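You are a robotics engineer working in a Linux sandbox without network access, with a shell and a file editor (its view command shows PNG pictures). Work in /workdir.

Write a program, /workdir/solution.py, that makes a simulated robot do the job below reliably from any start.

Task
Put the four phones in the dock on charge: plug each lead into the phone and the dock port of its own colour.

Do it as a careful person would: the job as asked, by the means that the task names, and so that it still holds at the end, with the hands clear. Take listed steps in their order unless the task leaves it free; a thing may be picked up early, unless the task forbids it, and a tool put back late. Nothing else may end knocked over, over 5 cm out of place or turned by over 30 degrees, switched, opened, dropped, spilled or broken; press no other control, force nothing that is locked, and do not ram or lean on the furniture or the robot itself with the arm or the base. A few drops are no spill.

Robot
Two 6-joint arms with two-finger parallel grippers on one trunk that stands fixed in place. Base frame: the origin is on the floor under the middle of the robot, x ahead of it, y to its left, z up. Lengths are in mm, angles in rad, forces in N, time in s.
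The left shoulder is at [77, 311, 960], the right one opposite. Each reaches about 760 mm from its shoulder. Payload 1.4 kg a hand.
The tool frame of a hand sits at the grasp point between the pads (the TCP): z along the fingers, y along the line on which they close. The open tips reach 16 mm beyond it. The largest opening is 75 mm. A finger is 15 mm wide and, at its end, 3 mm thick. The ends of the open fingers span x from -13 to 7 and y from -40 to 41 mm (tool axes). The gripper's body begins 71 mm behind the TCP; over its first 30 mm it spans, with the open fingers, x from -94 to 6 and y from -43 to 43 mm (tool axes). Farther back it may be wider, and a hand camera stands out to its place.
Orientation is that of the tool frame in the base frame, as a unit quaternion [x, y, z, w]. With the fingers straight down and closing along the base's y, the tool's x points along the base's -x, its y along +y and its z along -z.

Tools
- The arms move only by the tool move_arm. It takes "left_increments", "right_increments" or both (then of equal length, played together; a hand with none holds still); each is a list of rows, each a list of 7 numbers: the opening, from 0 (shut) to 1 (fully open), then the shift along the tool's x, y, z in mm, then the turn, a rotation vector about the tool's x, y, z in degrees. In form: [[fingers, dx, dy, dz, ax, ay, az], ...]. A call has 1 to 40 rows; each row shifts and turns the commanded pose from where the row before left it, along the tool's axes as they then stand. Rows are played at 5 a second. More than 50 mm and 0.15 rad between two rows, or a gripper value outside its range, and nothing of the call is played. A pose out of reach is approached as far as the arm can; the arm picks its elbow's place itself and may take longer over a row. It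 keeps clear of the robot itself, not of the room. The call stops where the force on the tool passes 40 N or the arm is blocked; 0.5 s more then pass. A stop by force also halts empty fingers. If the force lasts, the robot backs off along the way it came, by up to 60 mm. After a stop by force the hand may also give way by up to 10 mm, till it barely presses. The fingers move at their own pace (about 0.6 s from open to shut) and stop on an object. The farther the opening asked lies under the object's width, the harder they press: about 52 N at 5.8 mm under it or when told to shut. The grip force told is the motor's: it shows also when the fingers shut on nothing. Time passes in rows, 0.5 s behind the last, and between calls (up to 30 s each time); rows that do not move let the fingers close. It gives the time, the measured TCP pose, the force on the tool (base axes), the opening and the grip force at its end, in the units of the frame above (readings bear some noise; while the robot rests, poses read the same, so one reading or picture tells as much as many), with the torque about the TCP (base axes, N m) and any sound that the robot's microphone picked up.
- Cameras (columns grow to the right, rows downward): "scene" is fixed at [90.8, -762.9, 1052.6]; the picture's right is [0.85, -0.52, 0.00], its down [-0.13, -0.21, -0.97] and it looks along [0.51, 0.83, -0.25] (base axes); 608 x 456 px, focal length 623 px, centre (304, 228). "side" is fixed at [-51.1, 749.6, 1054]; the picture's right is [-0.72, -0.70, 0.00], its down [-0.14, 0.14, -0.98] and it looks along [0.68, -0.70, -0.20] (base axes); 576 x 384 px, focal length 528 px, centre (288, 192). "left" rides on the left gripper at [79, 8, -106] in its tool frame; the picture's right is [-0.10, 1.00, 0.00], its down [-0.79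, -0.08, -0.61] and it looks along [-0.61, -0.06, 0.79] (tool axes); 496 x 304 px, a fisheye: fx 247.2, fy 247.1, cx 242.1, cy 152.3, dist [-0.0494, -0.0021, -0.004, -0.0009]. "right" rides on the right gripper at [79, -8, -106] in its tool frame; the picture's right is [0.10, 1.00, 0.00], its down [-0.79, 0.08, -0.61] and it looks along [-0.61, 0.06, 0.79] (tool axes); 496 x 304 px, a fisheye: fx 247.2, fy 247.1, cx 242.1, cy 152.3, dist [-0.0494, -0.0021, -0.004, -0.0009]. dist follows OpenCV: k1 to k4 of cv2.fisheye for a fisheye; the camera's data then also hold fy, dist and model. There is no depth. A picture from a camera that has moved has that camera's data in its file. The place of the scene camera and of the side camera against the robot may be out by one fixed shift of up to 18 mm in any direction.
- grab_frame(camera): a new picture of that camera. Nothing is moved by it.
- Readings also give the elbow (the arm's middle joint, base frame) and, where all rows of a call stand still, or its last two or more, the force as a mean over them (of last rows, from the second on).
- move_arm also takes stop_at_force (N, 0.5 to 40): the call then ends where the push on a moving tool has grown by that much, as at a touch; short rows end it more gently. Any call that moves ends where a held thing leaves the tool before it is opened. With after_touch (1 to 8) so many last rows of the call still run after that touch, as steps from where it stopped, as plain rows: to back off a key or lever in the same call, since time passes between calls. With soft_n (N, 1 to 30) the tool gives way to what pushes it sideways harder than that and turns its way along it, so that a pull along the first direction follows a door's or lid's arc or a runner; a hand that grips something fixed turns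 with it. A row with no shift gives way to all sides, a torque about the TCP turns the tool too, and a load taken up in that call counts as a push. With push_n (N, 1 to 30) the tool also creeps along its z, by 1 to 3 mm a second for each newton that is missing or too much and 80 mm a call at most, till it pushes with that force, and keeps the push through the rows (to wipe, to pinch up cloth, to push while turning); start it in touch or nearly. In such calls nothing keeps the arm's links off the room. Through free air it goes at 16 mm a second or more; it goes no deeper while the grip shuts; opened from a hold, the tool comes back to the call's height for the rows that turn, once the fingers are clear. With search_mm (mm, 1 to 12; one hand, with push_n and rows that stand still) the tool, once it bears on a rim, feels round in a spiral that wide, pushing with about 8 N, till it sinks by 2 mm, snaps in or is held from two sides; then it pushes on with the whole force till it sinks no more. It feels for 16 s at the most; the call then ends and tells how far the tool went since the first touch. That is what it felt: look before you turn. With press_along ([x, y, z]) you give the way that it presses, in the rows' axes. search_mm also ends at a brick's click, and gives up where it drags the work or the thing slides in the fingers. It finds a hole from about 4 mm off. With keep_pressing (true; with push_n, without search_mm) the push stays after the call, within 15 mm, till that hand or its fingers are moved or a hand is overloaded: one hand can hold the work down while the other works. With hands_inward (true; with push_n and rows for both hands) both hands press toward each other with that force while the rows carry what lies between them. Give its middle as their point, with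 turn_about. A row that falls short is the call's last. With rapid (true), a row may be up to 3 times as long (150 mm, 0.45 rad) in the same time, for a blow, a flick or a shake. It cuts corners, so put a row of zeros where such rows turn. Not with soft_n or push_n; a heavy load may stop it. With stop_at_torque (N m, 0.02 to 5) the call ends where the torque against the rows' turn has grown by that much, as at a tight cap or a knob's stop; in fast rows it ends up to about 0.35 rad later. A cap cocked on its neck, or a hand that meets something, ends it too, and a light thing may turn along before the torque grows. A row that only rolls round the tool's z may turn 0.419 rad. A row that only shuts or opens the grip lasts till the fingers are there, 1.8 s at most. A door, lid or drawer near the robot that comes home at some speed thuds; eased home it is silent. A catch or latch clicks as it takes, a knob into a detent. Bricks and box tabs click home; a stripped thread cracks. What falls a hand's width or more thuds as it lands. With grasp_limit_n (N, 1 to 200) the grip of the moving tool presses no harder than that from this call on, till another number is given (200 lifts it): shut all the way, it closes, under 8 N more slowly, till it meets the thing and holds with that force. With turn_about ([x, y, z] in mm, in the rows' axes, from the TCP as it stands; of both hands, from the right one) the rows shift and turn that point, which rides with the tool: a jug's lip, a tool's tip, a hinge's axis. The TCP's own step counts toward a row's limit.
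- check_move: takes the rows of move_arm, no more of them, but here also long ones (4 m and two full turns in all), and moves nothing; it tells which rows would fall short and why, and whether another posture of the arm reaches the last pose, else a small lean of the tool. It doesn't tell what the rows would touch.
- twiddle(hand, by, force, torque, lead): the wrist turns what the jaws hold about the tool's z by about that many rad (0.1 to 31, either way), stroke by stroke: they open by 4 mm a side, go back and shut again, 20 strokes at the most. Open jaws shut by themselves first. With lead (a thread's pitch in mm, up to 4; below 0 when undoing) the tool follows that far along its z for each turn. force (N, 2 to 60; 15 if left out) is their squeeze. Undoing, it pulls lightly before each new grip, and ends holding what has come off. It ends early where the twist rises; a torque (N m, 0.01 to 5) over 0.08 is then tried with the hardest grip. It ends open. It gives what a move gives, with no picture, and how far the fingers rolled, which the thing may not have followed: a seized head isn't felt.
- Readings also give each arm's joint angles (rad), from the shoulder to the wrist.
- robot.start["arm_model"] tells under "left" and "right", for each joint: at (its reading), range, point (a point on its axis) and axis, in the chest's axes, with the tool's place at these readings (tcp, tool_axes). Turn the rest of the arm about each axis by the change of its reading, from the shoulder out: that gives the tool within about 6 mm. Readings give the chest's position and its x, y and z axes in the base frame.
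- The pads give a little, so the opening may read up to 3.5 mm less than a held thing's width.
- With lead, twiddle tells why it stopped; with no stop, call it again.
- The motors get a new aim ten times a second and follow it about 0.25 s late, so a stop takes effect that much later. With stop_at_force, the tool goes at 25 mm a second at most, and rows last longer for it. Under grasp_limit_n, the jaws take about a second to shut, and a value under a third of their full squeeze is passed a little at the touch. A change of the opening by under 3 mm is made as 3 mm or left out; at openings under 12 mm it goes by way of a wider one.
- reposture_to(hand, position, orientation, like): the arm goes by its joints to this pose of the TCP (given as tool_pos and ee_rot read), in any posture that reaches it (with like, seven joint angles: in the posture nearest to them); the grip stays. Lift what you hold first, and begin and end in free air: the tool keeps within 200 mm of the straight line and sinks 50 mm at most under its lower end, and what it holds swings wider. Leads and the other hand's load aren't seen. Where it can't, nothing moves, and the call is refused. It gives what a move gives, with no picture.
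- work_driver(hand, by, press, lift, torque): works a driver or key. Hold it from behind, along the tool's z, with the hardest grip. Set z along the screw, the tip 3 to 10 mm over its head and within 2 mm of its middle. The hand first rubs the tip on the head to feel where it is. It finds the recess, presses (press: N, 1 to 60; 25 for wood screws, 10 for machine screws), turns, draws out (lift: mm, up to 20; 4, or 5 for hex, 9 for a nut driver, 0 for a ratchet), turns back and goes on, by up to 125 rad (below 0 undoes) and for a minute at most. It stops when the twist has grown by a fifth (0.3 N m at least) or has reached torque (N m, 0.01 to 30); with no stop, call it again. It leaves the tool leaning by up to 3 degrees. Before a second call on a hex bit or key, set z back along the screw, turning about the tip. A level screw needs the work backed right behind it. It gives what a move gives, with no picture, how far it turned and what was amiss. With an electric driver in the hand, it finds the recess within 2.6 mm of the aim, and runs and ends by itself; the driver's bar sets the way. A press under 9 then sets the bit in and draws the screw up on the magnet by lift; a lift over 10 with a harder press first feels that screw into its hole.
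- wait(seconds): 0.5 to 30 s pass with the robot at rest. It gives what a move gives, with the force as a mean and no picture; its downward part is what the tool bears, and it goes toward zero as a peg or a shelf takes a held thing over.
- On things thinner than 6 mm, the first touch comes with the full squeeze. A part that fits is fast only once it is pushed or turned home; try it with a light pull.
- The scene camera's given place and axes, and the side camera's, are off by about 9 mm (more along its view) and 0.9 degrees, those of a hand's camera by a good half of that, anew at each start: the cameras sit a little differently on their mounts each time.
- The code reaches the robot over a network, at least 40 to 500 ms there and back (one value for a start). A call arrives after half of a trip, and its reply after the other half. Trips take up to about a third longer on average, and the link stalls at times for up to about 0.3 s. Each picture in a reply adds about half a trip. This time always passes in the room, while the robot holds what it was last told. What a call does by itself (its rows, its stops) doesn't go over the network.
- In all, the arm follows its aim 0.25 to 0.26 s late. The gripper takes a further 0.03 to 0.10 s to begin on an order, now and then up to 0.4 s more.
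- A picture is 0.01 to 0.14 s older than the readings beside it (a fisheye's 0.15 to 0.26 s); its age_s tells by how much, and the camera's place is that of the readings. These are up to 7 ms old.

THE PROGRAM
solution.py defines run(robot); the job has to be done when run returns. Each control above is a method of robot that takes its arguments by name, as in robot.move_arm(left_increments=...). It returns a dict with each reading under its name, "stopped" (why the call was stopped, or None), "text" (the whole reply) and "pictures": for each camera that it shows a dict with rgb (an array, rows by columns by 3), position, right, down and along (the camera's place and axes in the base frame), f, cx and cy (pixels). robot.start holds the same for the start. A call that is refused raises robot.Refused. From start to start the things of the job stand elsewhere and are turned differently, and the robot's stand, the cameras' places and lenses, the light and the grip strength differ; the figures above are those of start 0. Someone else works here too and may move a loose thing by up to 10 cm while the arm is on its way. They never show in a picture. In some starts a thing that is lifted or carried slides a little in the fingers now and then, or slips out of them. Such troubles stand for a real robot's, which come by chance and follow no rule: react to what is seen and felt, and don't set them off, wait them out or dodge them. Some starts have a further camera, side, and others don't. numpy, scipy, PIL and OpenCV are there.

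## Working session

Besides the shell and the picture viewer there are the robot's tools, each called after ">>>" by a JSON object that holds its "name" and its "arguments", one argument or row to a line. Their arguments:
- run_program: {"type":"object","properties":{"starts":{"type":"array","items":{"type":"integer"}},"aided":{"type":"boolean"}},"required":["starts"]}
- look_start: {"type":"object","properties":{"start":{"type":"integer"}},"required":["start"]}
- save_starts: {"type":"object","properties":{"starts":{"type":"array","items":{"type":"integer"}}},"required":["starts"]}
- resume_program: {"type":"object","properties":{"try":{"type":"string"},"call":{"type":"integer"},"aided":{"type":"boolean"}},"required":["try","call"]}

Start 0 reads:
clock: 0.0
left_tool_pos: [258.6, 465.1, 979.8]
left_ee_rot: [-0.002, 1.0, 0.003, 0.0]
left_force: [0.6, 0.7, 0.7]
left_ft_torque: [0.02, 0.04, -0.03]
left_gripper_width: 75.1
left_grasp_force: 0.1
left_joint angles: [-0.595, 0.077, 0.0, 1.747, 1.312, 1.578, -0.592]
left_elbow: [92.8, 322.0, 1223.1]
right_tool_pos: [297.4, -152.2, 1007.8]
right_ee_rot: [-0.001, 1.0, 0.002, 0.001]
right_force: [0.7, 0.4, -0.9]
right_ft_torque: [0.03, 0.01, 0.0]
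right_gripper_width: 75.1
right_grasp_force: 0.0
right_joint angles: [0.482, 0.178, 0.0, 1.522, 1.44, 1.567, 0.48]
right_elbow: [119.2, -269.0, 1219.9]
chest position: [-0.2, 0.1, 960.1]
chest axes: [[1.0, 0.0, 0.0], [0.0, 1.0, 0.0], [0.0, 0.0, 1.0]]
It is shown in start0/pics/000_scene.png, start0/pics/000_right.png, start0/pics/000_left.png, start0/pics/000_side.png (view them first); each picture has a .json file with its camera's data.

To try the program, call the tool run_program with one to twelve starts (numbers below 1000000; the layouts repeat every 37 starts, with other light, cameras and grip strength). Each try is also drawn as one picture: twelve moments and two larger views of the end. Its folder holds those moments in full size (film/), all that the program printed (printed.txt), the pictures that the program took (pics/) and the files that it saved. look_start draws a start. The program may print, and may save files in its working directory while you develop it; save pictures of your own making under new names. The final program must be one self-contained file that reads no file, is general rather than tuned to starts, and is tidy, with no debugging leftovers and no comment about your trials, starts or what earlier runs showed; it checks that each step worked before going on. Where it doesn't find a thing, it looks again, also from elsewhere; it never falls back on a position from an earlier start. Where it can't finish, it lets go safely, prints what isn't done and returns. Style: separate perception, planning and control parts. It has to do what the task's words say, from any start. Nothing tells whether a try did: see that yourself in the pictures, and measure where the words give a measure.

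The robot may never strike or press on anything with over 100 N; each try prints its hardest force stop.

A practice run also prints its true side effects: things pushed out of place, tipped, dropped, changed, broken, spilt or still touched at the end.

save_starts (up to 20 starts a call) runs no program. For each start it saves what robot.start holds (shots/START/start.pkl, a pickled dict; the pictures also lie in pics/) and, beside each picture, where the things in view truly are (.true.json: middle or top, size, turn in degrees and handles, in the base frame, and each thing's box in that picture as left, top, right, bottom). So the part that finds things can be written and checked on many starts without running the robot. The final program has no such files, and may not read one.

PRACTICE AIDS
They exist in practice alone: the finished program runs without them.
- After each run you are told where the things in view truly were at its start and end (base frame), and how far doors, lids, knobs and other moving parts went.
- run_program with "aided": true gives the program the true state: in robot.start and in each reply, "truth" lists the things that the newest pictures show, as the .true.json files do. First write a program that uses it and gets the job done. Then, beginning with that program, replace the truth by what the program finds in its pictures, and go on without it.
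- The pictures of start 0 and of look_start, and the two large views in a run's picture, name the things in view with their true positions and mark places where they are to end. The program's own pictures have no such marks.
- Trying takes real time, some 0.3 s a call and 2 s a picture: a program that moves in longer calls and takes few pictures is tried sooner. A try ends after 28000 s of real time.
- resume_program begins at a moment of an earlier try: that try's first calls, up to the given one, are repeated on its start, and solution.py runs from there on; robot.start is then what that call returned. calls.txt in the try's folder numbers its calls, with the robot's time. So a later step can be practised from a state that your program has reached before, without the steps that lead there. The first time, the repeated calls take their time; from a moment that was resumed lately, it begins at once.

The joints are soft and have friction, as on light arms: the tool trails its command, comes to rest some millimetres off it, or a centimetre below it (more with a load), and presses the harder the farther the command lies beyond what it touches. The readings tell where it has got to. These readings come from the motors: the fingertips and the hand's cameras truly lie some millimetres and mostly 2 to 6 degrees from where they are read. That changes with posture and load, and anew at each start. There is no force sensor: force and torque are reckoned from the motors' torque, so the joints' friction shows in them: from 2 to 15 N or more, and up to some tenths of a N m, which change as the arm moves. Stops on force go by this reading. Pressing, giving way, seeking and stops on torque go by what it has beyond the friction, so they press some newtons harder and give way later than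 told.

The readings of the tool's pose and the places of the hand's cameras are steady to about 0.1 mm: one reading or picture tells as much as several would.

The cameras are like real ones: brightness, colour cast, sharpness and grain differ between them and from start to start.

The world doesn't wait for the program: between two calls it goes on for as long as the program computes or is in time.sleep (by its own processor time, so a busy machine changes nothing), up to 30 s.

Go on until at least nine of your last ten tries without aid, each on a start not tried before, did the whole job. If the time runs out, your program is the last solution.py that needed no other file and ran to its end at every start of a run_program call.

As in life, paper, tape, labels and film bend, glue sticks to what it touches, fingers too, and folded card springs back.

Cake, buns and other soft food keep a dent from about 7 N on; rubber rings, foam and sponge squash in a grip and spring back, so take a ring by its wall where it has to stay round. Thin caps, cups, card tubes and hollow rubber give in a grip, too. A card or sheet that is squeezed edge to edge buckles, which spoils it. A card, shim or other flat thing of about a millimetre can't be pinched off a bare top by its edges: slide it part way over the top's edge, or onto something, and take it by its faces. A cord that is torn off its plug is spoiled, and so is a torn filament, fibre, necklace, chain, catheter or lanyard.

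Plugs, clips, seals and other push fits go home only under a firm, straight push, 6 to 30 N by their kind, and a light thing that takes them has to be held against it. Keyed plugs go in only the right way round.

```bash
cd /workdir; ls -laR . | head -50; cat start0/pics/*.json; nproc; free -g; python3 -c "import cv2, scipy, numpy; print(cv2.__version__, scipy.__version__, numpy.__version__)"; pip list 2>/dev/null
```

```text
.:
total 16
drwxr-xr-x  4 agent agent 4096 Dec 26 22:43 .
drwxr-xr-x 22 root  root  4096 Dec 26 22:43 ..
drwxr-xr-x  2 agent agent 4096 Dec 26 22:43 pics
drwxr-xr-x  3 agent agent 4096 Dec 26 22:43 start0

./pics:
total 8
drwxr-xr-x 2 agent agent 4096 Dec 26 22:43 .
drwxr-xr-x 4 agent agent 4096 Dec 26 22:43 ..

./start0:
total 12
drwxr-xr-x 3 agent agent 4096 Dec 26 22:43 .
drwxr-xr-x 4 agent agent 4096 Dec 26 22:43 ..
drwxr-xr-x 2 agent agent 4096 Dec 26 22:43 pics

./start0/pics:
total 1312
drwxr-xr-x 2 agent agent   4096 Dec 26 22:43 .
drwxr-xr-x 3 agent agent   4096 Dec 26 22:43 ..
-rw-r--r-- 1 agent agent    275 Jan  1  1970 000_left.json
-rw-r--r-- 1 agent agent 261297 Jan  1  1970 000_left.png
-rw-r--r-- 1 agent agent    274 Jan  1  1970 000_right.json
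-rw-r--r-- 1 agent agent 253466 Jan  1  1970 000_right.png
-rw-r--r-- 1 agent agent    196 Jan  1  1970 000_scene.json
-rw-r--r-- 1 agent agent 450057 Jan  1  1970 000_scene.png
-rw-r--r-- 1 agent agent    196 Jan  1  1970 000_side.json
-rw-r--r-- 1 agent agent 349282 Jan  1  1970 000_side.png
{"position": [178.5, 472.2, 1086.7], "right": [0.0948, 0.9955, 0.0066], "down": [0.7878, -0.0791, 0.6108], "along": [0.6086, -0.0527, -0.7917], "f": 247.2, "cx": 242.1, "cy": 152.3, "fy": 247.1, "dist": [-0.0494, -0.0021, -0.004, -0.0009], "model": "fisheye", "age_s": 0.191}{"position": [218.2, -159.1, 1113.9], "right": [-0.0991, 0.9951, 0.0028], "down": [0.7869, 0.0767, 0.6123], "along": [0.6091, 0.063, -0.7906], "f": 247.2, "cx": 242.1, "cy": 152.3, "fy": 247.1, "dist": [-0.0494, -0.0021, -0.004, -0.0009], "model": "fisheye", "age_s": 0.173}{"position": [90.8, -762.9, 1052.6], "right": [0.8525, -0.5228, 0.0], "down": [-0.1285, -0.2095, -0.9693], "along": [0.5067, 0.8263, -0.2457], "f": 623.4, "cx": 304.0, "cy": 228.0, "age_s": 0.038}{"position": [-51.1, 749.6, 1054.0], "right": [-0.7174, -0.6967, 0.0], "down": [-0.1398, 0.144, -0.9797], "along": [0.6825, -0.7028, -0.2007], "f": 527.5, "cx": 288.0, "cy": 192.0, "age_s": 0.027}2
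               total        used        free      shared  buff/cache   available
Mem:               3           0           3           0           0           3
Swap:              0           0           0
4.12.0 1.16.1 2.3.5
```

View /workdir/start0/pics/000_scene.png

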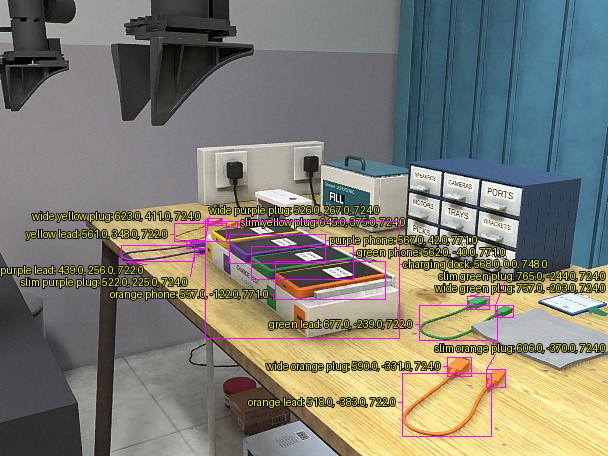

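View /workdir/start0/pics/000_right.png

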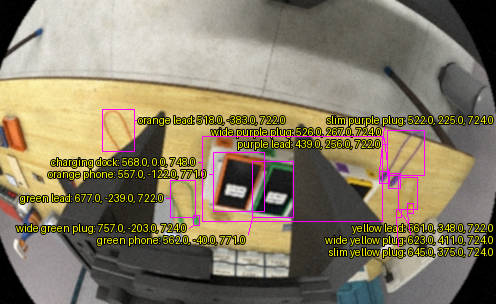

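View /workdir/start0/pics/000_left.png

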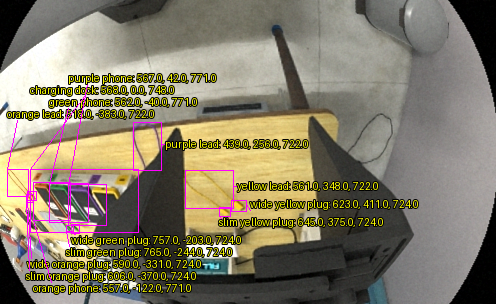

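View /workdir/start0/pics/000_side.png

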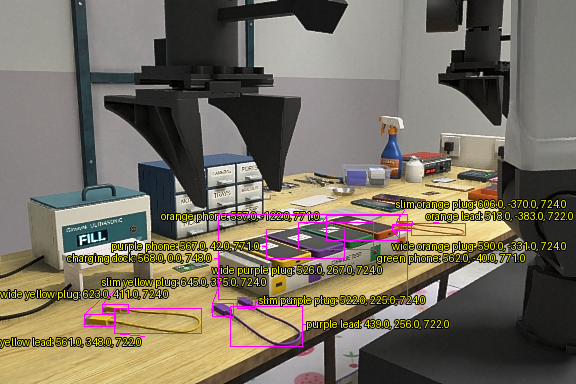

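>>> {"name": "save_starts", "arguments": {
  "starts": [0,1,2,3,4,5,6,7,8,9,10,11,12,13,14,15,16,17,18,19]
}}

```text
shots/0: start.pkl, pics/000_scene.true.json, pics/000_right.true.json, pics/000_left.true.json, pics/000_side.true.json
shots/1: start.pkl, pics/000_scene.true.json, pics/000_right.true.json, pics/000_left.true.json, pics/000_side.true.json
shots/2: start.pkl, pics/000_scene.true.json, pics/000_right.true.json, pics/000_left.true.json, pics/000_side.true.json
shots/3: start.pkl, pics/000_scene.true.json, pics/000_right.true.json, pics/000_left.true.json, pics/000_side.true.json
shots/4: start.pkl, pics/000_scene.true.json, pics/000_right.true.json, pics/000_left.true.json, pics/000_side.true.json
shots/5: start.pkl, pics/000_scene.true.json, pics/000_right.true.json, pics/000_left.true.json, pics/000_side.true.json
shots/6: start.pkl, pics/000_scene.true.json, pics/000_right.true.json, pics/000_left.true.json, pics/000_side.true.json
shots/7: start.pkl, pics/000_scene.true.json, pics/000_right.true.json, pics/000_left.true.json, pics/000_side.true.json
shots/8: start.pkl, pics/000_scene.true.json, pics/000_right.true.json, pics/000_left.true.json, pics/000_side.true.json
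shots/9: start.pkl, pics/000_scene.true.json, pics/000_right.true.json, pics/000_left.true.json, pics/000_side.true.json
shots/10: start.pkl, pics/000_scene.true.json, pics/000_right.true.json, pics/000_left.true.json, pics/000_side.true.json
shots/11: start.pkl, pics/000_scene.true.json, pics/000_right.true.json, pics/000_left.true.json, pics/000_side.true.json
shots/12: start.pkl, pics/000_scene.true.json, pics/000_right.true.json, pics/000_left.true.json, pics/000_side.true.json
shots/13: start.pkl, pics/000_scene.true.json, pics/000_right.true.json, pics/000_left.true.json, pics/000_side.true.json
shots/14: start.pkl, pics/000_scene.true.json, pics/000_right.true.json, pics/000_left.true.json, pics/000_side.true.json
shots/15: start.pkl, pics/000_scene.true.json, pics/000_right.true.json, pics/000_left.true.json, pics/000_side.true.json
shots/16: start.pkl, pics/000_scene.true.json, pics/000_right.true.json, pics/000_left.true.json, pics/000_side.true.json
shots/17: start.pkl, pics/000_scene.true.json, pics/000_right.true.json, pics/000_left.true.json, pics/000_side.true.json
shots/18: start.pkl, pics/000_scene.true.json, pics/000_right.true.json, pics/000_left.true.json, pics/000_side.true.json
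shots/19: start.pkl, pics/000_scene.true.json, pics/000_right.true.json, pics/000_left.true.json, pics/000_side.true.json
```

```bash
cd /workdir; ls -R shots/0; cat shots/0/pics/000_scene.true.json; echo; python3 -c "
import pickle
s=pickle.load(open('shots/0/start.pkl','rb'))
for k,v in s.items():
    if k=='pictures':
        for c,p in v.items(): print(c,{kk:(vv if kk!='rgb' else vv.shape) for kk,vv in p.items()})
    else: print(k,repr(v))
"
```

```text
shots/0:
pics
start.pkl

shots/0/pics:
000_left.json
000_left.png
000_left.true.json
000_right.json
000_right.png
000_right.true.json
000_scene.json
000_scene.png
000_scene.true.json
000_side.json
000_side.png
000_side.true.json
{"time_s": 0.0, "things": [{"name": "yellow lead", "centre": [561.0, 348.0, 722.0], "corners": [[510.0, 341.0, 722.0], [530.0, 310.0, 722.0], [629.0, 365.0, 724.0], [605.0, 400.0, 724.0]], "top_z": 724.0, "box": [174, 223, 226, 241]}, {"name": "wide yellow plug", "centre": [623.0, 411.0, 724.0], "size": [16.0, 9.0, 45.0], "yaw": -58.0, "tilt": 90, "foot_top_z": [720.0, 729.0], "box": [207, 218, 222, 225]}, {"name": "slim yellow plug", "centre": [645.0, 375.0, 724.0], "size": [13.0, 8.0, 40.0], "yaw": -58.0, "tilt": 90, "foot_top_z": [720.0, 728.0], "box": [226, 221, 237, 227]}, {"name": "purple lead", "centre": [439.0, 256.0, 722.0], "corners": [[391.0, 244.0, 722.0], [503.0, 227.0, 724.0], [505.0, 269.0, 724.0], [394.0, 281.0, 722.0]], "top_z": 724.0, "box": [121, 245, 194, 261]}, {"name": "wide purple plug", "centre": [526.0, 267.0, 724.0], "size": [16.0, 9.0, 45.0], "yaw": -96.0, "tilt": 90, "foot_top_z": [720.0, 729.0], "box": [186, 240, 205, 248]}, {"name": "slim purple plug", "centre": [522.0, 225.0, 724.0], "size": [13.0, 8.0, 40.0], "yaw": -96.0, "tilt": 90, "foot_top_z": [720.0, 728.0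], "box": [194, 248, 205, 254]}, {"name": "green lead", "centre": [677.0, -239.0, 722.0], "corners": [[627.0, -228.0, 722.0], [634.0, -264.0, 722.0], [747.0, -247.0, 724.0], [736.0, -206.0, 724.0]], "top_z": 724.0, "box": [419, 305, 497, 340]}, {"name": "wide green plug", "centre": [757.0, -203.0, 724.0], "size": [16.0, 9.0, 45.0], "yaw": -80.0, "tilt": 90, "foot_top_z": [720.0, 729.0], "box": [467, 296, 489, 309]}, {"name": "slim green plug", "centre": [765.0, -244.0, 724.0], "size": [13.0, 8.0, 40.0], "yaw": -80.0, "tilt": 90, "foot_top_z": [720.0, 728.0], "box": [495, 305, 513, 317]}, {"name": "orange lead", "centre": [518.0, -383.0, 722.0], "corners": [[466.0, -382.0, 722.0], [481.0, -416.0, 722.0], [588.0, -377.0, 724.0], [570.0, -339.0, 724.0]], "top_z": 724.0, "box": [402, 373, 491, 436]}, {"name": "wide orange plug", "centre": [590.0, -331.0, 724.0], "size": [16.0, 9.0, 45.0], "yaw": -68.0, "tilt": 90, "foot_top_z": [720.0, 729.0], "box": [447, 357, 471, 376]}, {"name": "slim orange plug", "centre": [606.0, -370.0, 724.0], "size": [13.0, 8.0, 40.0], "yaw": -68.0, "tilt": 90, "foot_top_z": [720.0, 728.0], "box": [486, 369, 505, 387]}, {"name": "orange phone", "centre": [557.0, -122.0, 771.0], "size": [72.0, 138.0, 14.0], "yaw": -94.0, "tilt": 0, "foot_top_z": [764.0, 778.0], "box": [275, 261, 385, 299]}, {"name": "green phone", "centre": [562.0, -40.0, 771.0], "size": [72.0, 138.0, 14.0], "yaw": -94.0, "tilt": 0, "foot_top_z": [764.0, 778.0], "box": [251, 246, 353, 279]}, {"name": "charging dock", "centre": [568.0, 0.0, 748.0], "size": [370.0, 144.0, 57.0], "yaw": -94.0, "tilt": 0, "foot_top_z": [720.0, 777.0], "box": [205, 221, 399, 338]}, {"name": "purple phone", "centre": [567.0, 42.0, 771.0], "size": [72.0, 138.0, 14.0], "yaw": -94.0, "tilt": 0, "foot_top_z":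 [764.0, 778.0], "box": [229, 234, 325, 263]}]}
stopped None
text 'clock: 0.0\nleft_tool_pos: [258.6, 465.1, 979.8]\nleft_ee_rot: [-0.002, 1.0, 0.003, 0.0]\nleft_force: [0.6, 0.7, 0.7]\nleft_ft_torque: [0.02, 0.04, -0.03]\nleft_gripper_width: 75.1\nleft_grasp_force: 0.1\nleft_joint angles: [-0.595, 0.077, 0.0, 1.747, 1.312, 1.578, -0.592]\nleft_elbow: [92.8, 322.0, 1223.1]\nright_tool_pos: [297.4, -152.2, 1007.8]\nright_ee_rot: [-0.001, 1.0, 0.002, 0.001]\nright_force: [0.7, 0.4, -0.9]\nright_ft_torque: [0.03, 0.01, 0.0]\nright_gripper_width: 75.1\nright_grasp_force: 0.0\nright_joint angles: [0.482, 0.178, 0.0, 1.522, 1.44, 1.567, 0.48]\nright_elbow: [119.2, -269.0, 1219.9]\nchest position: [-0.2, 0.1, 960.1]\nchest axes: [[1.0, 0.0, 0.0], [0.0, 1.0, 0.0], [0.0, 0.0, 1.0]]'
clock 0.0
left_tool_pos [258.6, 465.1, 979.8]
left_ee_rot [-0.002, 1.0, 0.003, 0.0]
left_force [0.6, 0.7, 0.7]
left_ft_torque [0.02, 0.04, -0.03]
left_gripper_width 75.1
left_grasp_force 0.1
left_joint angles [-0.595, 0.077, 0.0, 1.747, 1.312, 1.578, -0.592]
left_elbow [92.8, 322.0, 1223.1]
right_tool_pos [297.4, -152.2, 1007.8]
right_ee_rot [-0.001, 1.0, 0.002, 0.001]
right_force [0.7, 0.4, -0.9]
right_ft_torque [0.03, 0.01, 0.0]
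right_gripper_width 75.1
right_grasp_force 0.0
right_joint angles [0.482, 0.178, 0.0, 1.522, 1.44, 1.567, 0.48]
right_elbow [119.2, -269.0, 1219.9]
chest position [-0.2, 0.1, 960.1]
chest axes [[1.0, 0.0, 0.0], [0.0, 1.0, 0.0], [0.0, 0.0, 1.0]]
scene {'position': array([  90.8, -762.9, 1052.6]), 'right': array([ 0.8525, -0.5228,  0.    ]), 'down': array([-0.1285, -0.2095, -0.9693]), 'along': array([ 0.5067,  0.8263, -0.2457]), 'f': 623.4, 'cx': 304.0, 'cy': 228.0, 'age_s': 0.038, 'rgb': (456, 608, 3)}
right {'position': array([ 218.2, -159.1, 1113.9]), 'right': array([-0.0991,  0.9951,  0.0028]), 'down': array([0.7869, 0.0767, 0.6123]), 'along': array([ 0.6091,  0.063 , -0.7906]), 'f': 247.2, 'cx': 242.1, 'cy': 152.3, 'fy': 247.1, 'dist': array([-0.0494, -0.0021, -0.004 , -0.0009]), 'model': 'fisheye', 'age_s': 0.173, 'rgb': (304, 496, 3)}
left {'position': array([ 178.5,  472.2, 1086.7]), 'right': array([0.0948, 0.9955, 0.0066]), 'down': array([ 0.7878, -0.0791,  0.6108]), 'along': array([ 0.6086, -0.0527, -0.7917]), 'f': 247.2, 'cx': 242.1, 'cy': 152.3, 'fy': 247.1, 'dist': array([-0.0494, -0.0021, -0.004 , -0.0009]), 'model': 'fisheye', 'age_s': 0.191, 'rgb': (304, 496, 3)}
side {'position': array([ -51.1,  749.6, 1054. ]), 'right': array([-0.7174, -0.6967,  0.    ]), 'down': array([-0.1398,  0.144 , -0.9797]), 'along': array([ 0.6825, -0.7028, -0.2007]), 'f': 527.5, 'cx': 288.0, 'cy': 192.0, 'age_s': 0.027, 'rgb': (384, 576, 3)}
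arm_model {'left': {'at': [-0.59446, 0.07662, 0.0, 1.74742, 1.31336, 1.57743, -0.59132], 'range': [[-2.58309, 3.01942], [-1.53589, 2.05949], [0.0, 0.0], [0.03491, 3.05433], [-1.53589, 1.53589], [0.03491, 3.10669], [-2.05949, 2.05949]], 'point': [[60.0, 300.0, -40.9], [76.6, 311.2, 0.0], [76.6, 311.2, 0.0], [93.3, 322.5, 263.2], [302.3, 463.7, 259.9], [335.3, 486.1, 186.1], [302.5, 464.2, 150.6]], 'axis': [[0.0, 0.0, -1.0], [-0.56, 0.8285, 0.0], [0.0, 0.0, 0.0], [-0.56, 0.8285, 0.0], [-0.56, 0.8285, 0.0], [0.8285, 0.56, 0.0041], [0.0002, -0.0078, 1.0]], 'slides': [False, False, False, False, False, False, False], 'tcp': [258.5, 465.1, 19.6], 'tool_axes': [[-1.0, -0.0031, 0.0002], [-0.0031, 1.0, 0.0078], [-0.0002, 0.0078, -1.0]]}, 'right': {'at': [0.48241, 0.1775, 0.0, 1.5214, 1.44007, 1.568, 0.48066], 'range': [[-2.58309, 3.01942], [-1.53589, 2.05949], [0.0, 0.0], [0.03491, 3.05433], [-1.53589, 1.53589], [0.03491, 3.10669], [-2.05949, 2.05949]], 'point': [[60.0, -300.0, -40.9], [77.7, -290.7, 0.0], [77.7, -290.7, 0.0], [119.0, -269.1, 259.9], [341.1, -152.8, 288.1], [376.2, -134.4, 214.2], [341.3, -152.6, 178.8]], 'axis': [[0.0, 0.0, 1.0], [-0.4639, 0.8859, 0.0], [0.0, 0.0, 0.0], [-0.4639, 0.8859, 0.0], [-0.4639, 0.8859, 0.0], [-0.8859, -0.4639, -0.0026], [0.001, 0.0038, -1.0]], 'slides': [False, False, False, False, False, False, False], 'tcp': [297.4, -152.2, 47.7], 'tool_axes': [[-1.0, -0.0017, -0.001], [-0.0017, 1.0, 0.0038], [0.001, 0.0038, -1.0]]}}
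```

>>> {"name": "save_starts", "arguments": {
  "starts": [20,21,22,23,24,25,26,27,28,29,30,31,32,33,34,35,36]
}}

```text
shots/20: start.pkl, pics/000_scene.true.json, pics/000_right.true.json, pics/000_left.true.json, pics/000_side.true.json
shots/21: start.pkl, pics/000_scene.true.json, pics/000_right.true.json, pics/000_left.true.json, pics/000_side.true.json
shots/22: start.pkl, pics/000_scene.true.json, pics/000_right.true.json, pics/000_left.true.json, pics/000_side.true.json
shots/23: start.pkl, pics/000_scene.true.json, pics/000_right.true.json, pics/000_left.true.json, pics/000_side.true.json
shots/24: start.pkl, pics/000_scene.true.json, pics/000_right.true.json, pics/000_left.true.json, pics/000_side.true.json
shots/25: start.pkl, pics/000_scene.true.json, pics/000_right.true.json, pics/000_left.true.json, pics/000_side.true.json
shots/26: start.pkl, pics/000_scene.true.json, pics/000_right.true.json, pics/000_left.true.json, pics/000_side.true.json
shots/27: start.pkl, pics/000_scene.true.json, pics/000_right.true.json, pics/000_left.true.json, pics/000_side.true.json
shots/28: start.pkl, pics/000_scene.true.json, pics/000_right.true.json, pics/000_left.true.json, pics/000_side.true.json
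shots/29: start.pkl, pics/000_scene.true.json, pics/000_right.true.json, pics/000_left.true.json, pics/000_side.true.json
shots/30: start.pkl, pics/000_scene.true.json, pics/000_right.true.json, pics/000_left.true.json, pics/000_side.true.json
shots/31: start.pkl, pics/000_scene.true.json, pics/000_right.true.json, pics/000_left.true.json, pics/000_side.true.json
shots/32: start.pkl, pics/000_scene.true.json, pics/000_right.true.json, pics/000_left.true.json, pics/000_side.true.json
shots/33: start.pkl, pics/000_scene.true.json, pics/000_right.true.json, pics/000_left.true.json, pics/000_side.true.json
shots/34: start.pkl, pics/000_scene.true.json, pics/000_right.true.json, pics/000_left.true.json, pics/000_side.true.json
shots/35: start.pkl, pics/000_scene.true.json, pics/000_right.true.json, pics/000_left.true.json, pics/000_side.true.json
shots/36: start.pkl, pics/000_scene.true.json, pics/000_right.true.json, pics/000_left.true.json, pics/000_side.true.json
```

```bash
cd /workdir; mkdir -p dev v; cat > dev/summ.py <<'E'
import json,glob,pickle,numpy as np
for s in range(37):
    th={}
    for f in glob.glob(f'shots/{s}/pics/*.true.json'):
        for t in json.load(open(f))['things']: th[t['name']]=t
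    st=pickle.load(open(f'shots/{s}/start.pkl','rb'))
    d=th.get('charging dock')
    print(s,list(st['pictures']),'dock',d['centre'],d['size'],d['yaw'],d['foot_top_z'],'L',st['left_tool_pos'],'R',st['right_tool_pos'],st['chest position'])
    ph=sorted([t for n,t in th.items() if 'phone' in n],key=lambda t:t['centre'][1])
    print('    ',[(t['name'].split()[0],[int(x) for x in t['centre']],t['size'][1],t['yaw']) for t in ph])
    print('    ',[(n.replace(' plug',''),[int(x) for x in t['centre'][:2]],int(t['yaw'])) for n,t in th.items() if 'plug' in n])
    o=[n for n in th if not any(k in n for k in ('plug','phone','lead','dock'))]
    if o: print('   other',o)
E
python3 dev/summ.py
```

```text
0 ['scene', 'right', 'left', 'side'] dock [568.0, 0.0, 748.0] [370.0, 144.0, 57.0] -94.0 [720.0, 777.0] L [258.6, 465.1, 979.8] R [297.4, -152.2, 1007.8] [-0.2, 0.1, 960.1]
     [('orange', [557, -122, 771], 138.0, -94.0), ('green', [562, -40, 771], 138.0, -94.0), ('purple', [567, 42, 771], 138.0, -94.0)]
     [('wide yellow', [623, 411], -58), ('slim yellow', [645, 375], -58), ('wide purple', [526, 267], -96), ('slim purple', [522, 225], -96), ('wide green', [757, -203], -80), ('slim green', [765, -244], -80), ('wide orange', [590, -331], -68), ('slim orange', [606, -370], -68)]
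1 ['scene', 'right', 'left', 'side'] dock [545.0, 74.0, 749.0] [370.0, 144.0, 57.0] -87.0 [720.0, 778.0] L [359.1, 163.9, 954.3] R [260.4, -80.4, 1018.2] [-0.3, -0.1, 960.0]
     [('green', [543, 33, 771], 138.0, -87.0), ('purple', [540, 115, 771], 138.0, -87.0), ('yellow', [536, 197, 771], 138.0, -87.0)]
     [('wide yellow', [506, 459], -109), ('slim yellow', [493, 419], -109), ('wide purple', [611, 342], -106), ('slim purple', [600, 301], -106), ('wide green', [581, -158], -114), ('slim green', [565, -197], -114), ('wide orange', [520, -287], -127), ('slim orange', [495, -321], -127)]Traceback (most recent call last):
  File "/workdir/dev/summ.py", line 8, in <module>
    print(s,list(st['pictures']),'dock',d['centre'],d['size'],d['yaw'],d['foot_top_z'],'L',st['left_tool_pos'],'R',st['right_tool_pos'],st['chest position'])
                                        ~^^^^^^^^^^
TypeError: 'NoneType' object is not subscriptable
```

```bash
cd /workdir; cat > dev/mont.py <<'E'
import pickle,numpy as np,cv2
for k in range(0,37,9):
    ims=[]
    for s in range(k,min(k+9,37)):
        st=pickle.load(open(f'shots/{s}/start.pkl','rb'))
        im=st['pictures']['scene']['rgb'][...,::-1].copy()
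        im=cv2.resize(im,(608,456))
        cv2.putText(im,str(s),(5,25),0,0.9,(0,0,255),2)
        ims.append(im)
    while len(ims)%3: ims.append(ims[0]*0)
    cv2.imwrite(f'v/m{k}.png',np.vstack([np.hstack(ims[i:i+3]) for i in range(0,len(ims),3)]))
E
python3 dev/mont.py
```

```text
(no output)
```

View /workdir/v/m0.png

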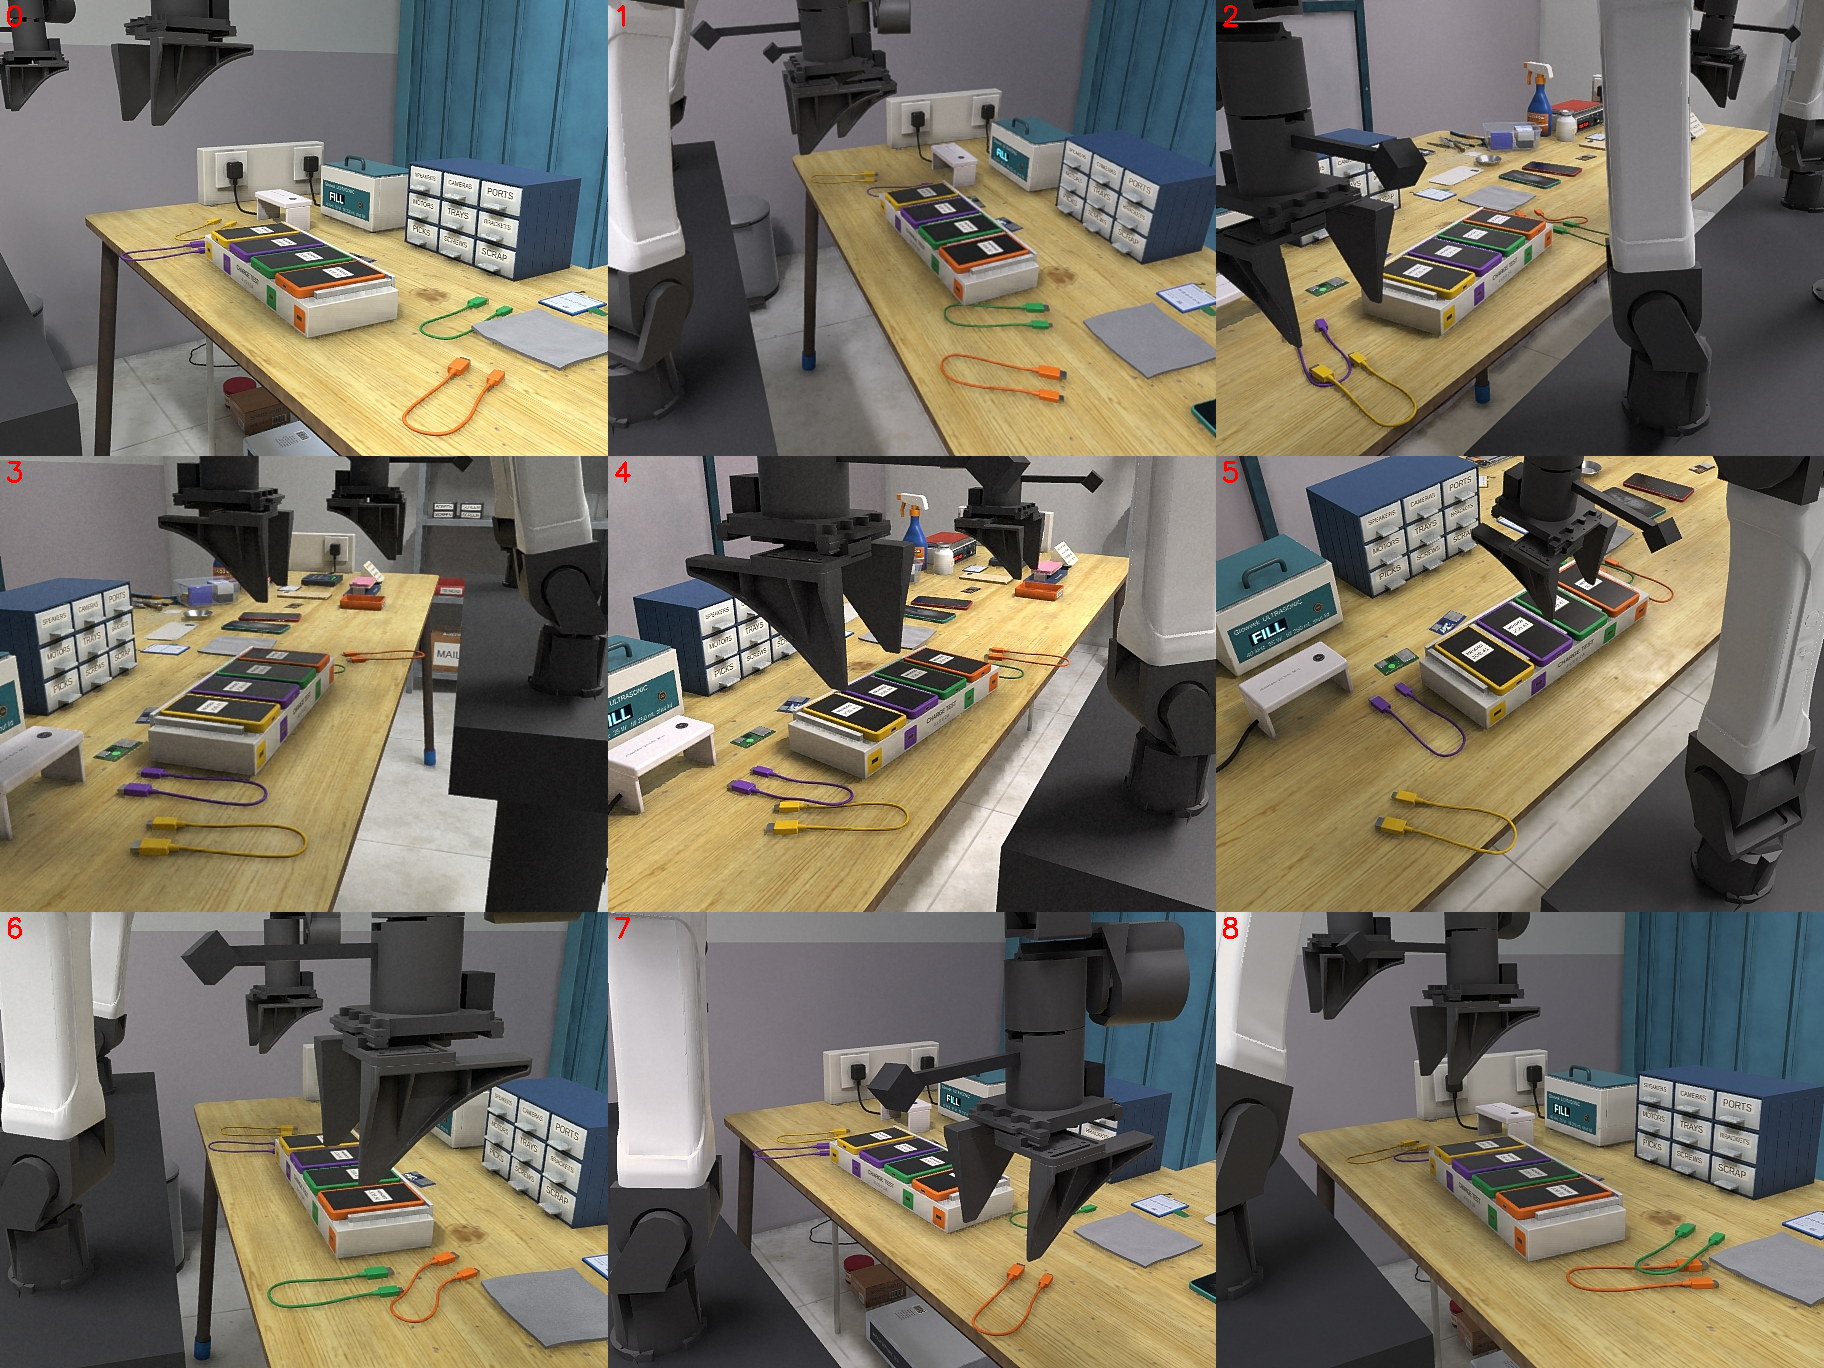

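```bash
cd /workdir; cat > dev/summ.py <<'E'
import json,glob,pickle,numpy as np
for s in range(37):
    th={}
    for f in glob.glob(f'shots/{s}/pics/*.true.json'):
        for t in json.load(open(f))['things']: th[t['name']]=t
    st=pickle.load(open(f'shots/{s}/start.pkl','rb'))
    d=th.get('charging dock')
    print(s,len([c for c in ('scene','side') if c in st['pictures']]),'dock',(d['centre'],d['yaw']) if d else None,'L',[int(x) for x in st['left_tool_pos']],'R',[int(x) for x in st['right_tool_pos']], end=' ')
    print(' '.join('%s%s:%d,%d,%d/%d'%(n[0],n.split()[1][0].upper(),*t['centre'],t['yaw']) for n,t in th.items() if 'plug' in n))
    o=[n for n in th if not any(k in n for k in ('plug','phone','lead','dock'))]
    if o: print('   other',o)
E
python3 dev/summ.py
```

```text
0 2 dock ([568.0, 0.0, 748.0], -94.0) L [258, 465, 979] R [297, -152, 1007] wY:623,411,724/-58 sY:645,375,724/-58 wP:526,267,724/-96 sP:522,225,724/-96 wG:757,-203,724/-80 sG:765,-244,724/-80 wO:590,-331,724/-68 sO:606,-370,724/-68
1 2 dock ([545.0, 74.0, 749.0], -87.0) L [359, 163, 954] R [260, -80, 1018] wY:506,459,724/-109 sY:493,419,724/-109 wP:611,342,724/-106 sP:600,301,724/-106 wG:581,-158,724/-114 sG:565,-197,724/-114 wO:520,-287,724/-127 sO:495,-321,724/-127
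2 2 dock None L [273, 447, 952] R [248, -477, 985] wY:489,299,725/-99 sY:476,253,724/-103 wP:598,259,724/-115 sP:582,221,724/-116 wG:486,-284,724/-93 sG:484,-326,724/-93 wO:595,-315,724/-127 sO:570,-348,724/-127 uC:690,508,805/0
3 2 dock None L [352, 324, 954] R [271, -30, 954] wY:424,474,724/-78 sY:433,433,724/-78 wP:494,377,724/-86 sP:497,336,724/-86 wG:497,-98,724/-85 sG:502,-140,724/-85 wO:346,-189,724/-61 sO:367,-226,724/-61
4 2 dock ([459.0, 17.0, 748.0], -99.0) L [257, 467, 1014] R [316, -109, 954] wY:443,343,724/-60 sY:464,306,724/-60 wP:543,299,724/-87 sP:545,257,724/-87 wG:479,-209,724/-87 sG:482,-251,724/-87 wO:414,-293,724/-79 sO:422,-334,724/-79
5 2 dock ([490.0, 54.0, 748.0], -91.0) L [345, 189, 955] R [278, -433, 978] wY:392,424,724/-61 sY:413,387,724/-61 wP:565,308,724/-91 sP:564,266,724/-91 wG:622,-152,724/-77 sG:632,-193,724/-77 wO:550,-178,724/-90 sO:550,-220,724/-89
6 2 dock ([443.0, 70.0, 748.0], -89.0) L [332, 211, 954] R [282, -429, 1005] wY:429,422,724/-108 sY:416,382,724/-108 wP:395,330,724/-110 sP:381,290,724/-110 wG:412,-164,724/-92 sG:411,-206,724/-92 wO:511,-152,724/-74 sO:523,-192,724/-74
7 2 dock None L [225, 502, 954] R [290, -422, 953] wY:589,454,724/-108 sY:577,413,724/-108 wP:514,382,724/-110 sP:500,343,724/-110 wG:761,-77,724/-91 sG:761,-119,724/-91 wO:522,-210,724/-63 sO:541,-247,724/-63
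8 2 dock ([486.0, 22.0, 748.0], -95.0) L [251, 106, 1015] R [321, -90, 954] wY:469,406,724/-77 sY:479,365,724/-78 wP:553,307,724/-108 sP:540,267,724/-108 wG:614,-191,724/-70 sG:629,-231,724/-70 wO:546,-264,724/-119 sO:526,-301,724/-119
9 2 dock None L [239, 486, 1017] R [279, -438, 955] wY:544,425,724/-74 sY:556,385,724/-74 wP:476,307,724/-106 sP:465,267,724/-106 wG:548,-166,724/-94 sG:545,-208,724/-94 wO:441,-247,724/-80 sO:449,-288,724/-80
10 2 dock ([500.0, -3.0, 748.0], -88.0) L [258, 467, 989] R [316, -106, 983] wY:527,392,724/-104 sY:517,351,724/-104 wP:531,293,724/-94 sP:529,251,724/-94 wG:509,-215,724/-88 sG:511,-257,724/-88 wO:542,-300,724/-89 sO:543,-342,724/-89
11 2 dock None L [312, 120, 954] R [311, -120, 954] wY:443,375,724/-101 sY:435,333,724/-101 wP:448,296,724/-99 sP:442,255,724/-99 wG:442,-233,724/-60 sG:452,-264,725/-48 wO:530,-329,724/-98 sO:523,-371,724/-99
12 2 dock None L [326, 223, 1011] R [263, -76, 1010] wY:506,459,724/-91 sY:505,417,724/-91 wP:477,309,724/-96 sP:472,267,724/-96 wG:525,-174,724/-93 sG:523,-216,724/-93 wO:480,-298,724/-74 sO:492,-338,724/-74
13 2 dock None L [218, 507, 1005] R [294, -412, 952] wY:510,492,724/-54 sY:535,458,724/-54 wP:497,377,724/-90 sP:496,335,724/-92 wG:429,-122,724/-92 sG:428,-164,724/-92 wO:624,-84,724/-76 sO:634,-125,724/-76
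14 2 dock None L [298, 258, 954] R [274, -13, 954] wY:418,560,724/-59 sY:440,524,724/-59 wP:499,473,724/-86 sP:502,431,724/-86 wG:545,-31,724/-86 sG:548,-73,724/-86 wO:418,-146,724/-64 sO:437,-183,724/-64
15 2 dock None L [349, 183, 954] R [268, -51, 954] wY:443,445,724/-66 sY:461,407,724/-66 wP:419,336,724/-80 sP:427,295,724/-80 wG:567,-138,724/-99 sG:561,-180,724/-99 wO:443,-269,724/-119 sO:422,-306,724/-119
16 2 dock None L [272, 576, 954] R [369, -460, 951] wY:581,499,724/-124 sY:557,464,724/-124 wP:531,382,724/-71 sP:545,342,724/-71 wG:523,-116,724/-100 sG:516,-157,724/-100 wO:664,-99,724/-54 sO:689,-133,724/-54
17 2 dock None L [245, 265, 821] R [290, -164, 982] wY:509,338,724/-97 sY:504,296,724/-97 wP:571,243,724/-119 sP:551,206,724/-119 wG:531,-277,724/-88 sG:532,-319,724/-88 wO:506,-380,724/-78 sO:515,-421,724/-78
18 2 dock ([505.0, 115.0, 748.0], -86.0) L [267, 582, 955] R [323, -78, 954] wY:494,484,724/-90 sY:494,442,724/-90 wP:508,388,724/-103 sP:498,347,724/-103 wG:547,-101,724/-83 sG:552,-142,724/-83 wO:439,-204,724/-111 sO:424,-243,724/-111
19 2 dock ([539.0, 3.0, 748.0], -96.0) L [258, 466, 1002] R [313, -116, 1000] wY:608,365,724/-88 sY:610,323,724/-88 wP:502,289,724/-90 sP:502,247,724/-90 wG:581,-222,724/-77 sG:591,-263,724/-77 wO:493,-326,724/-116 sO:475,-364,724/-116
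20 2 dock None L [258, 469, 954] R [262, -456, 1015] wY:533,343,724/-54 sY:558,309,724/-54 wP:652,322,724/-101 sP:644,280,724/-101 wG:505,-211,724/-86 sG:508,-252,724/-86 wO:755,-193,724/-80 sO:763,-235,724/-80
21 2 dock None L [239, 489, 977] R [278, -434, 977] wY:413,408,724/-122 sY:391,372,724/-122 wP:527,329,724/-84 sP:532,287,724/-84 wG:632,-131,724/-87 sG:634,-173,724/-87 wO:483,-290,724/-99 sO:476,-331,724/-99 uC:640,608,805/0
22 2 dock ([556.0, -37.0, 749.0], -94.0) L [272, 449, 953] R [303, -139, 1005] wY:576,352,724/-85 sY:579,310,724/-85 wP:625,233,724/-66 sP:643,194,724/-66 wG:554,-257,724/-105 sG:543,-298,724/-105 wO:606,-382,724/-74 sO:618,-423,724/-74
23 2 dock None L [272, 448, 953] R [309, -542, 954] wY:527,305,724/-120 sY:506,269,724/-119 wP:606,247,724/-91 sP:604,205,724/-92 wG:706,-234,724/-76 sG:717,-275,724/-76 wO:580,-360,724/-110 sO:566,-400,724/-110 uC:690,508,805/0
24 2 dock ([479.0, 170.0, 748.0], -94.0) L [195, 520, 986] R [273, -11, 954] wY:443,497,724/-82 sY:449,455,724/-82 wP:540,440,724/-84 sP:545,398,724/-84 wG:639,-39,724/-96 sG:635,-81,724/-96 wO:471,-164,724/-125 sO:447,-199,724/-125
25 2 dock None L [208, 514, 994] R [297, -401, 953] wY:573,536,724/-105 sY:562,495,724/-105 wP:601,448,724/-98 sP:595,407,724/-98 wG:568,-72,724/-92 sG:567,-114,724/-92 wO:506,-159,724/-115 sO:489,-197,724/-115
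26 2 dock ([522.0, 107.0, 748.0], -95.0) L [323, 228, 1006] R [368, -462, 953] wY:483,488,724/-60 sY:506,455,724/-64 wP:500,385,725/-101 sP:496,342,724/-99 wG:600,-112,724/-81 sG:604,-153,724/-81 wO:499,-211,724/-103 sO:503,-229,724/-89
27 2 dock None L [307, 130, 954] R [359, -164, 954] wY:368,342,724/-100 sY:360,301,724/-100 wP:509,306,724/-82 sP:515,265,724/-82 wG:411,-225,724/-105 sG:400,-266,724/-105 wO:464,-319,724/-88 sO:466,-361,724/-88
28 2 dock None L [260, 587, 954] R [295, -404, 952] wY:408,446,724/-98 sY:402,404,725/-98 wP:500,400,724/-99 sP:494,359,724/-99 wG:452,-128,724/-81 sG:459,-169,724/-81 wO:474,-230,724/-82 sO:480,-271,724/-82 uC:590,658,805/0
   other ['ultraviolet curing lamp cord']
29 2 dock ([419.0, 52.0, 748.0], -93.0) L [293, 564, 954] R [262, -77, 1005] wY:466,406,724/-94 sY:463,364,724/-94 wP:516,313,724/-86 sP:519,271,724/-86 wG:436,-171,724/-88 sG:438,-213,724/-88 wO:389,-286,724/-80 sO:397,-327,724/-80
30 2 dock ([480.0, 68.0, 748.0], -87.0) L [236, 487, 1022] R [260, -81, 989] wY:529,436,724/-110 sY:515,396,724/-110 wP:489,344,724/-94 sP:487,302,724/-94 wG:475,-153,724/-86 sG:478,-195,724/-86 wO:427,-265,724/-91 sO:426,-307,724/-91
31 2 dock ([558.0, 120.0, 748.0], -88.0) L [335, 208, 954] R [368, -461, 951] wY:594,498,724/-64 sY:617,463,724/-61 wP:599,414,725/-99 sP:591,373,724/-99 wG:558,-111,724/-95 sG:555,-153,724/-95 wO:591,-210,724/-107 sO:579,-250,724/-107
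32 2 dock None L [298, 557, 954] R [280, -437, 953] wY:596,408,724/-117 sY:578,370,724/-117 wP:593,328,724/-91 sP:593,286,724/-91 wG:526,-183,724/-89 sG:526,-225,724/-89 wO:578,-260,724/-94 sO:575,-302,724/-94 uC:690,608,805/0
   other ['ultraviolet curing lamp cord']
33 2 dock ([576.0, 8.0, 748.0], -88.0) L [322, 528, 953] R [354, -171, 954] wY:640,365,724/-102 sY:631,324,724/-102 wP:572,276,724/-85 sP:576,234,724/-85 wG:717,-203,724/-86 sG:720,-245,724/-86 wO:562,-312,724/-112 sO:547,-351,724/-112
34 2 dock None L [323, 528, 954] R [264, -461, 1013] wY:617,395,724/-72 sY:630,355,724/-72 wP:554,282,724/-91 sP:553,240,724/-91 wG:629,-228,724/-96 sG:625,-270,724/-96 wO:589,-355,724/-117 sO:571,-392,724/-117 uC:740,558,805/0
35 2 dock ([460.0, 106.0, 748.0], -93.0) L [267, 582, 955] R [267, -58, 954] wY:469,483,724/-65 sY:487,445,724/-65 wP:469,379,724/-89 sP:469,337,724/-89 wG:496,-109,724/-83 sG:501,-150,724/-83 wO:447,-196,724/-103 sO:438,-237,724/-103
36 2 dock ([472.0, 75.0, 748.0], -89.0) L [301, 144, 1015] R [280, -431, 975] wY:464,413,724/-61 sY:484,376,724/-61 wP:560,332,724/-83 sP:566,290,724/-83 wG:622,-150,724/-99 sG:616,-191,724/-99 wO:556,-153,725/-95 sO:552,-195,724/-95
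```

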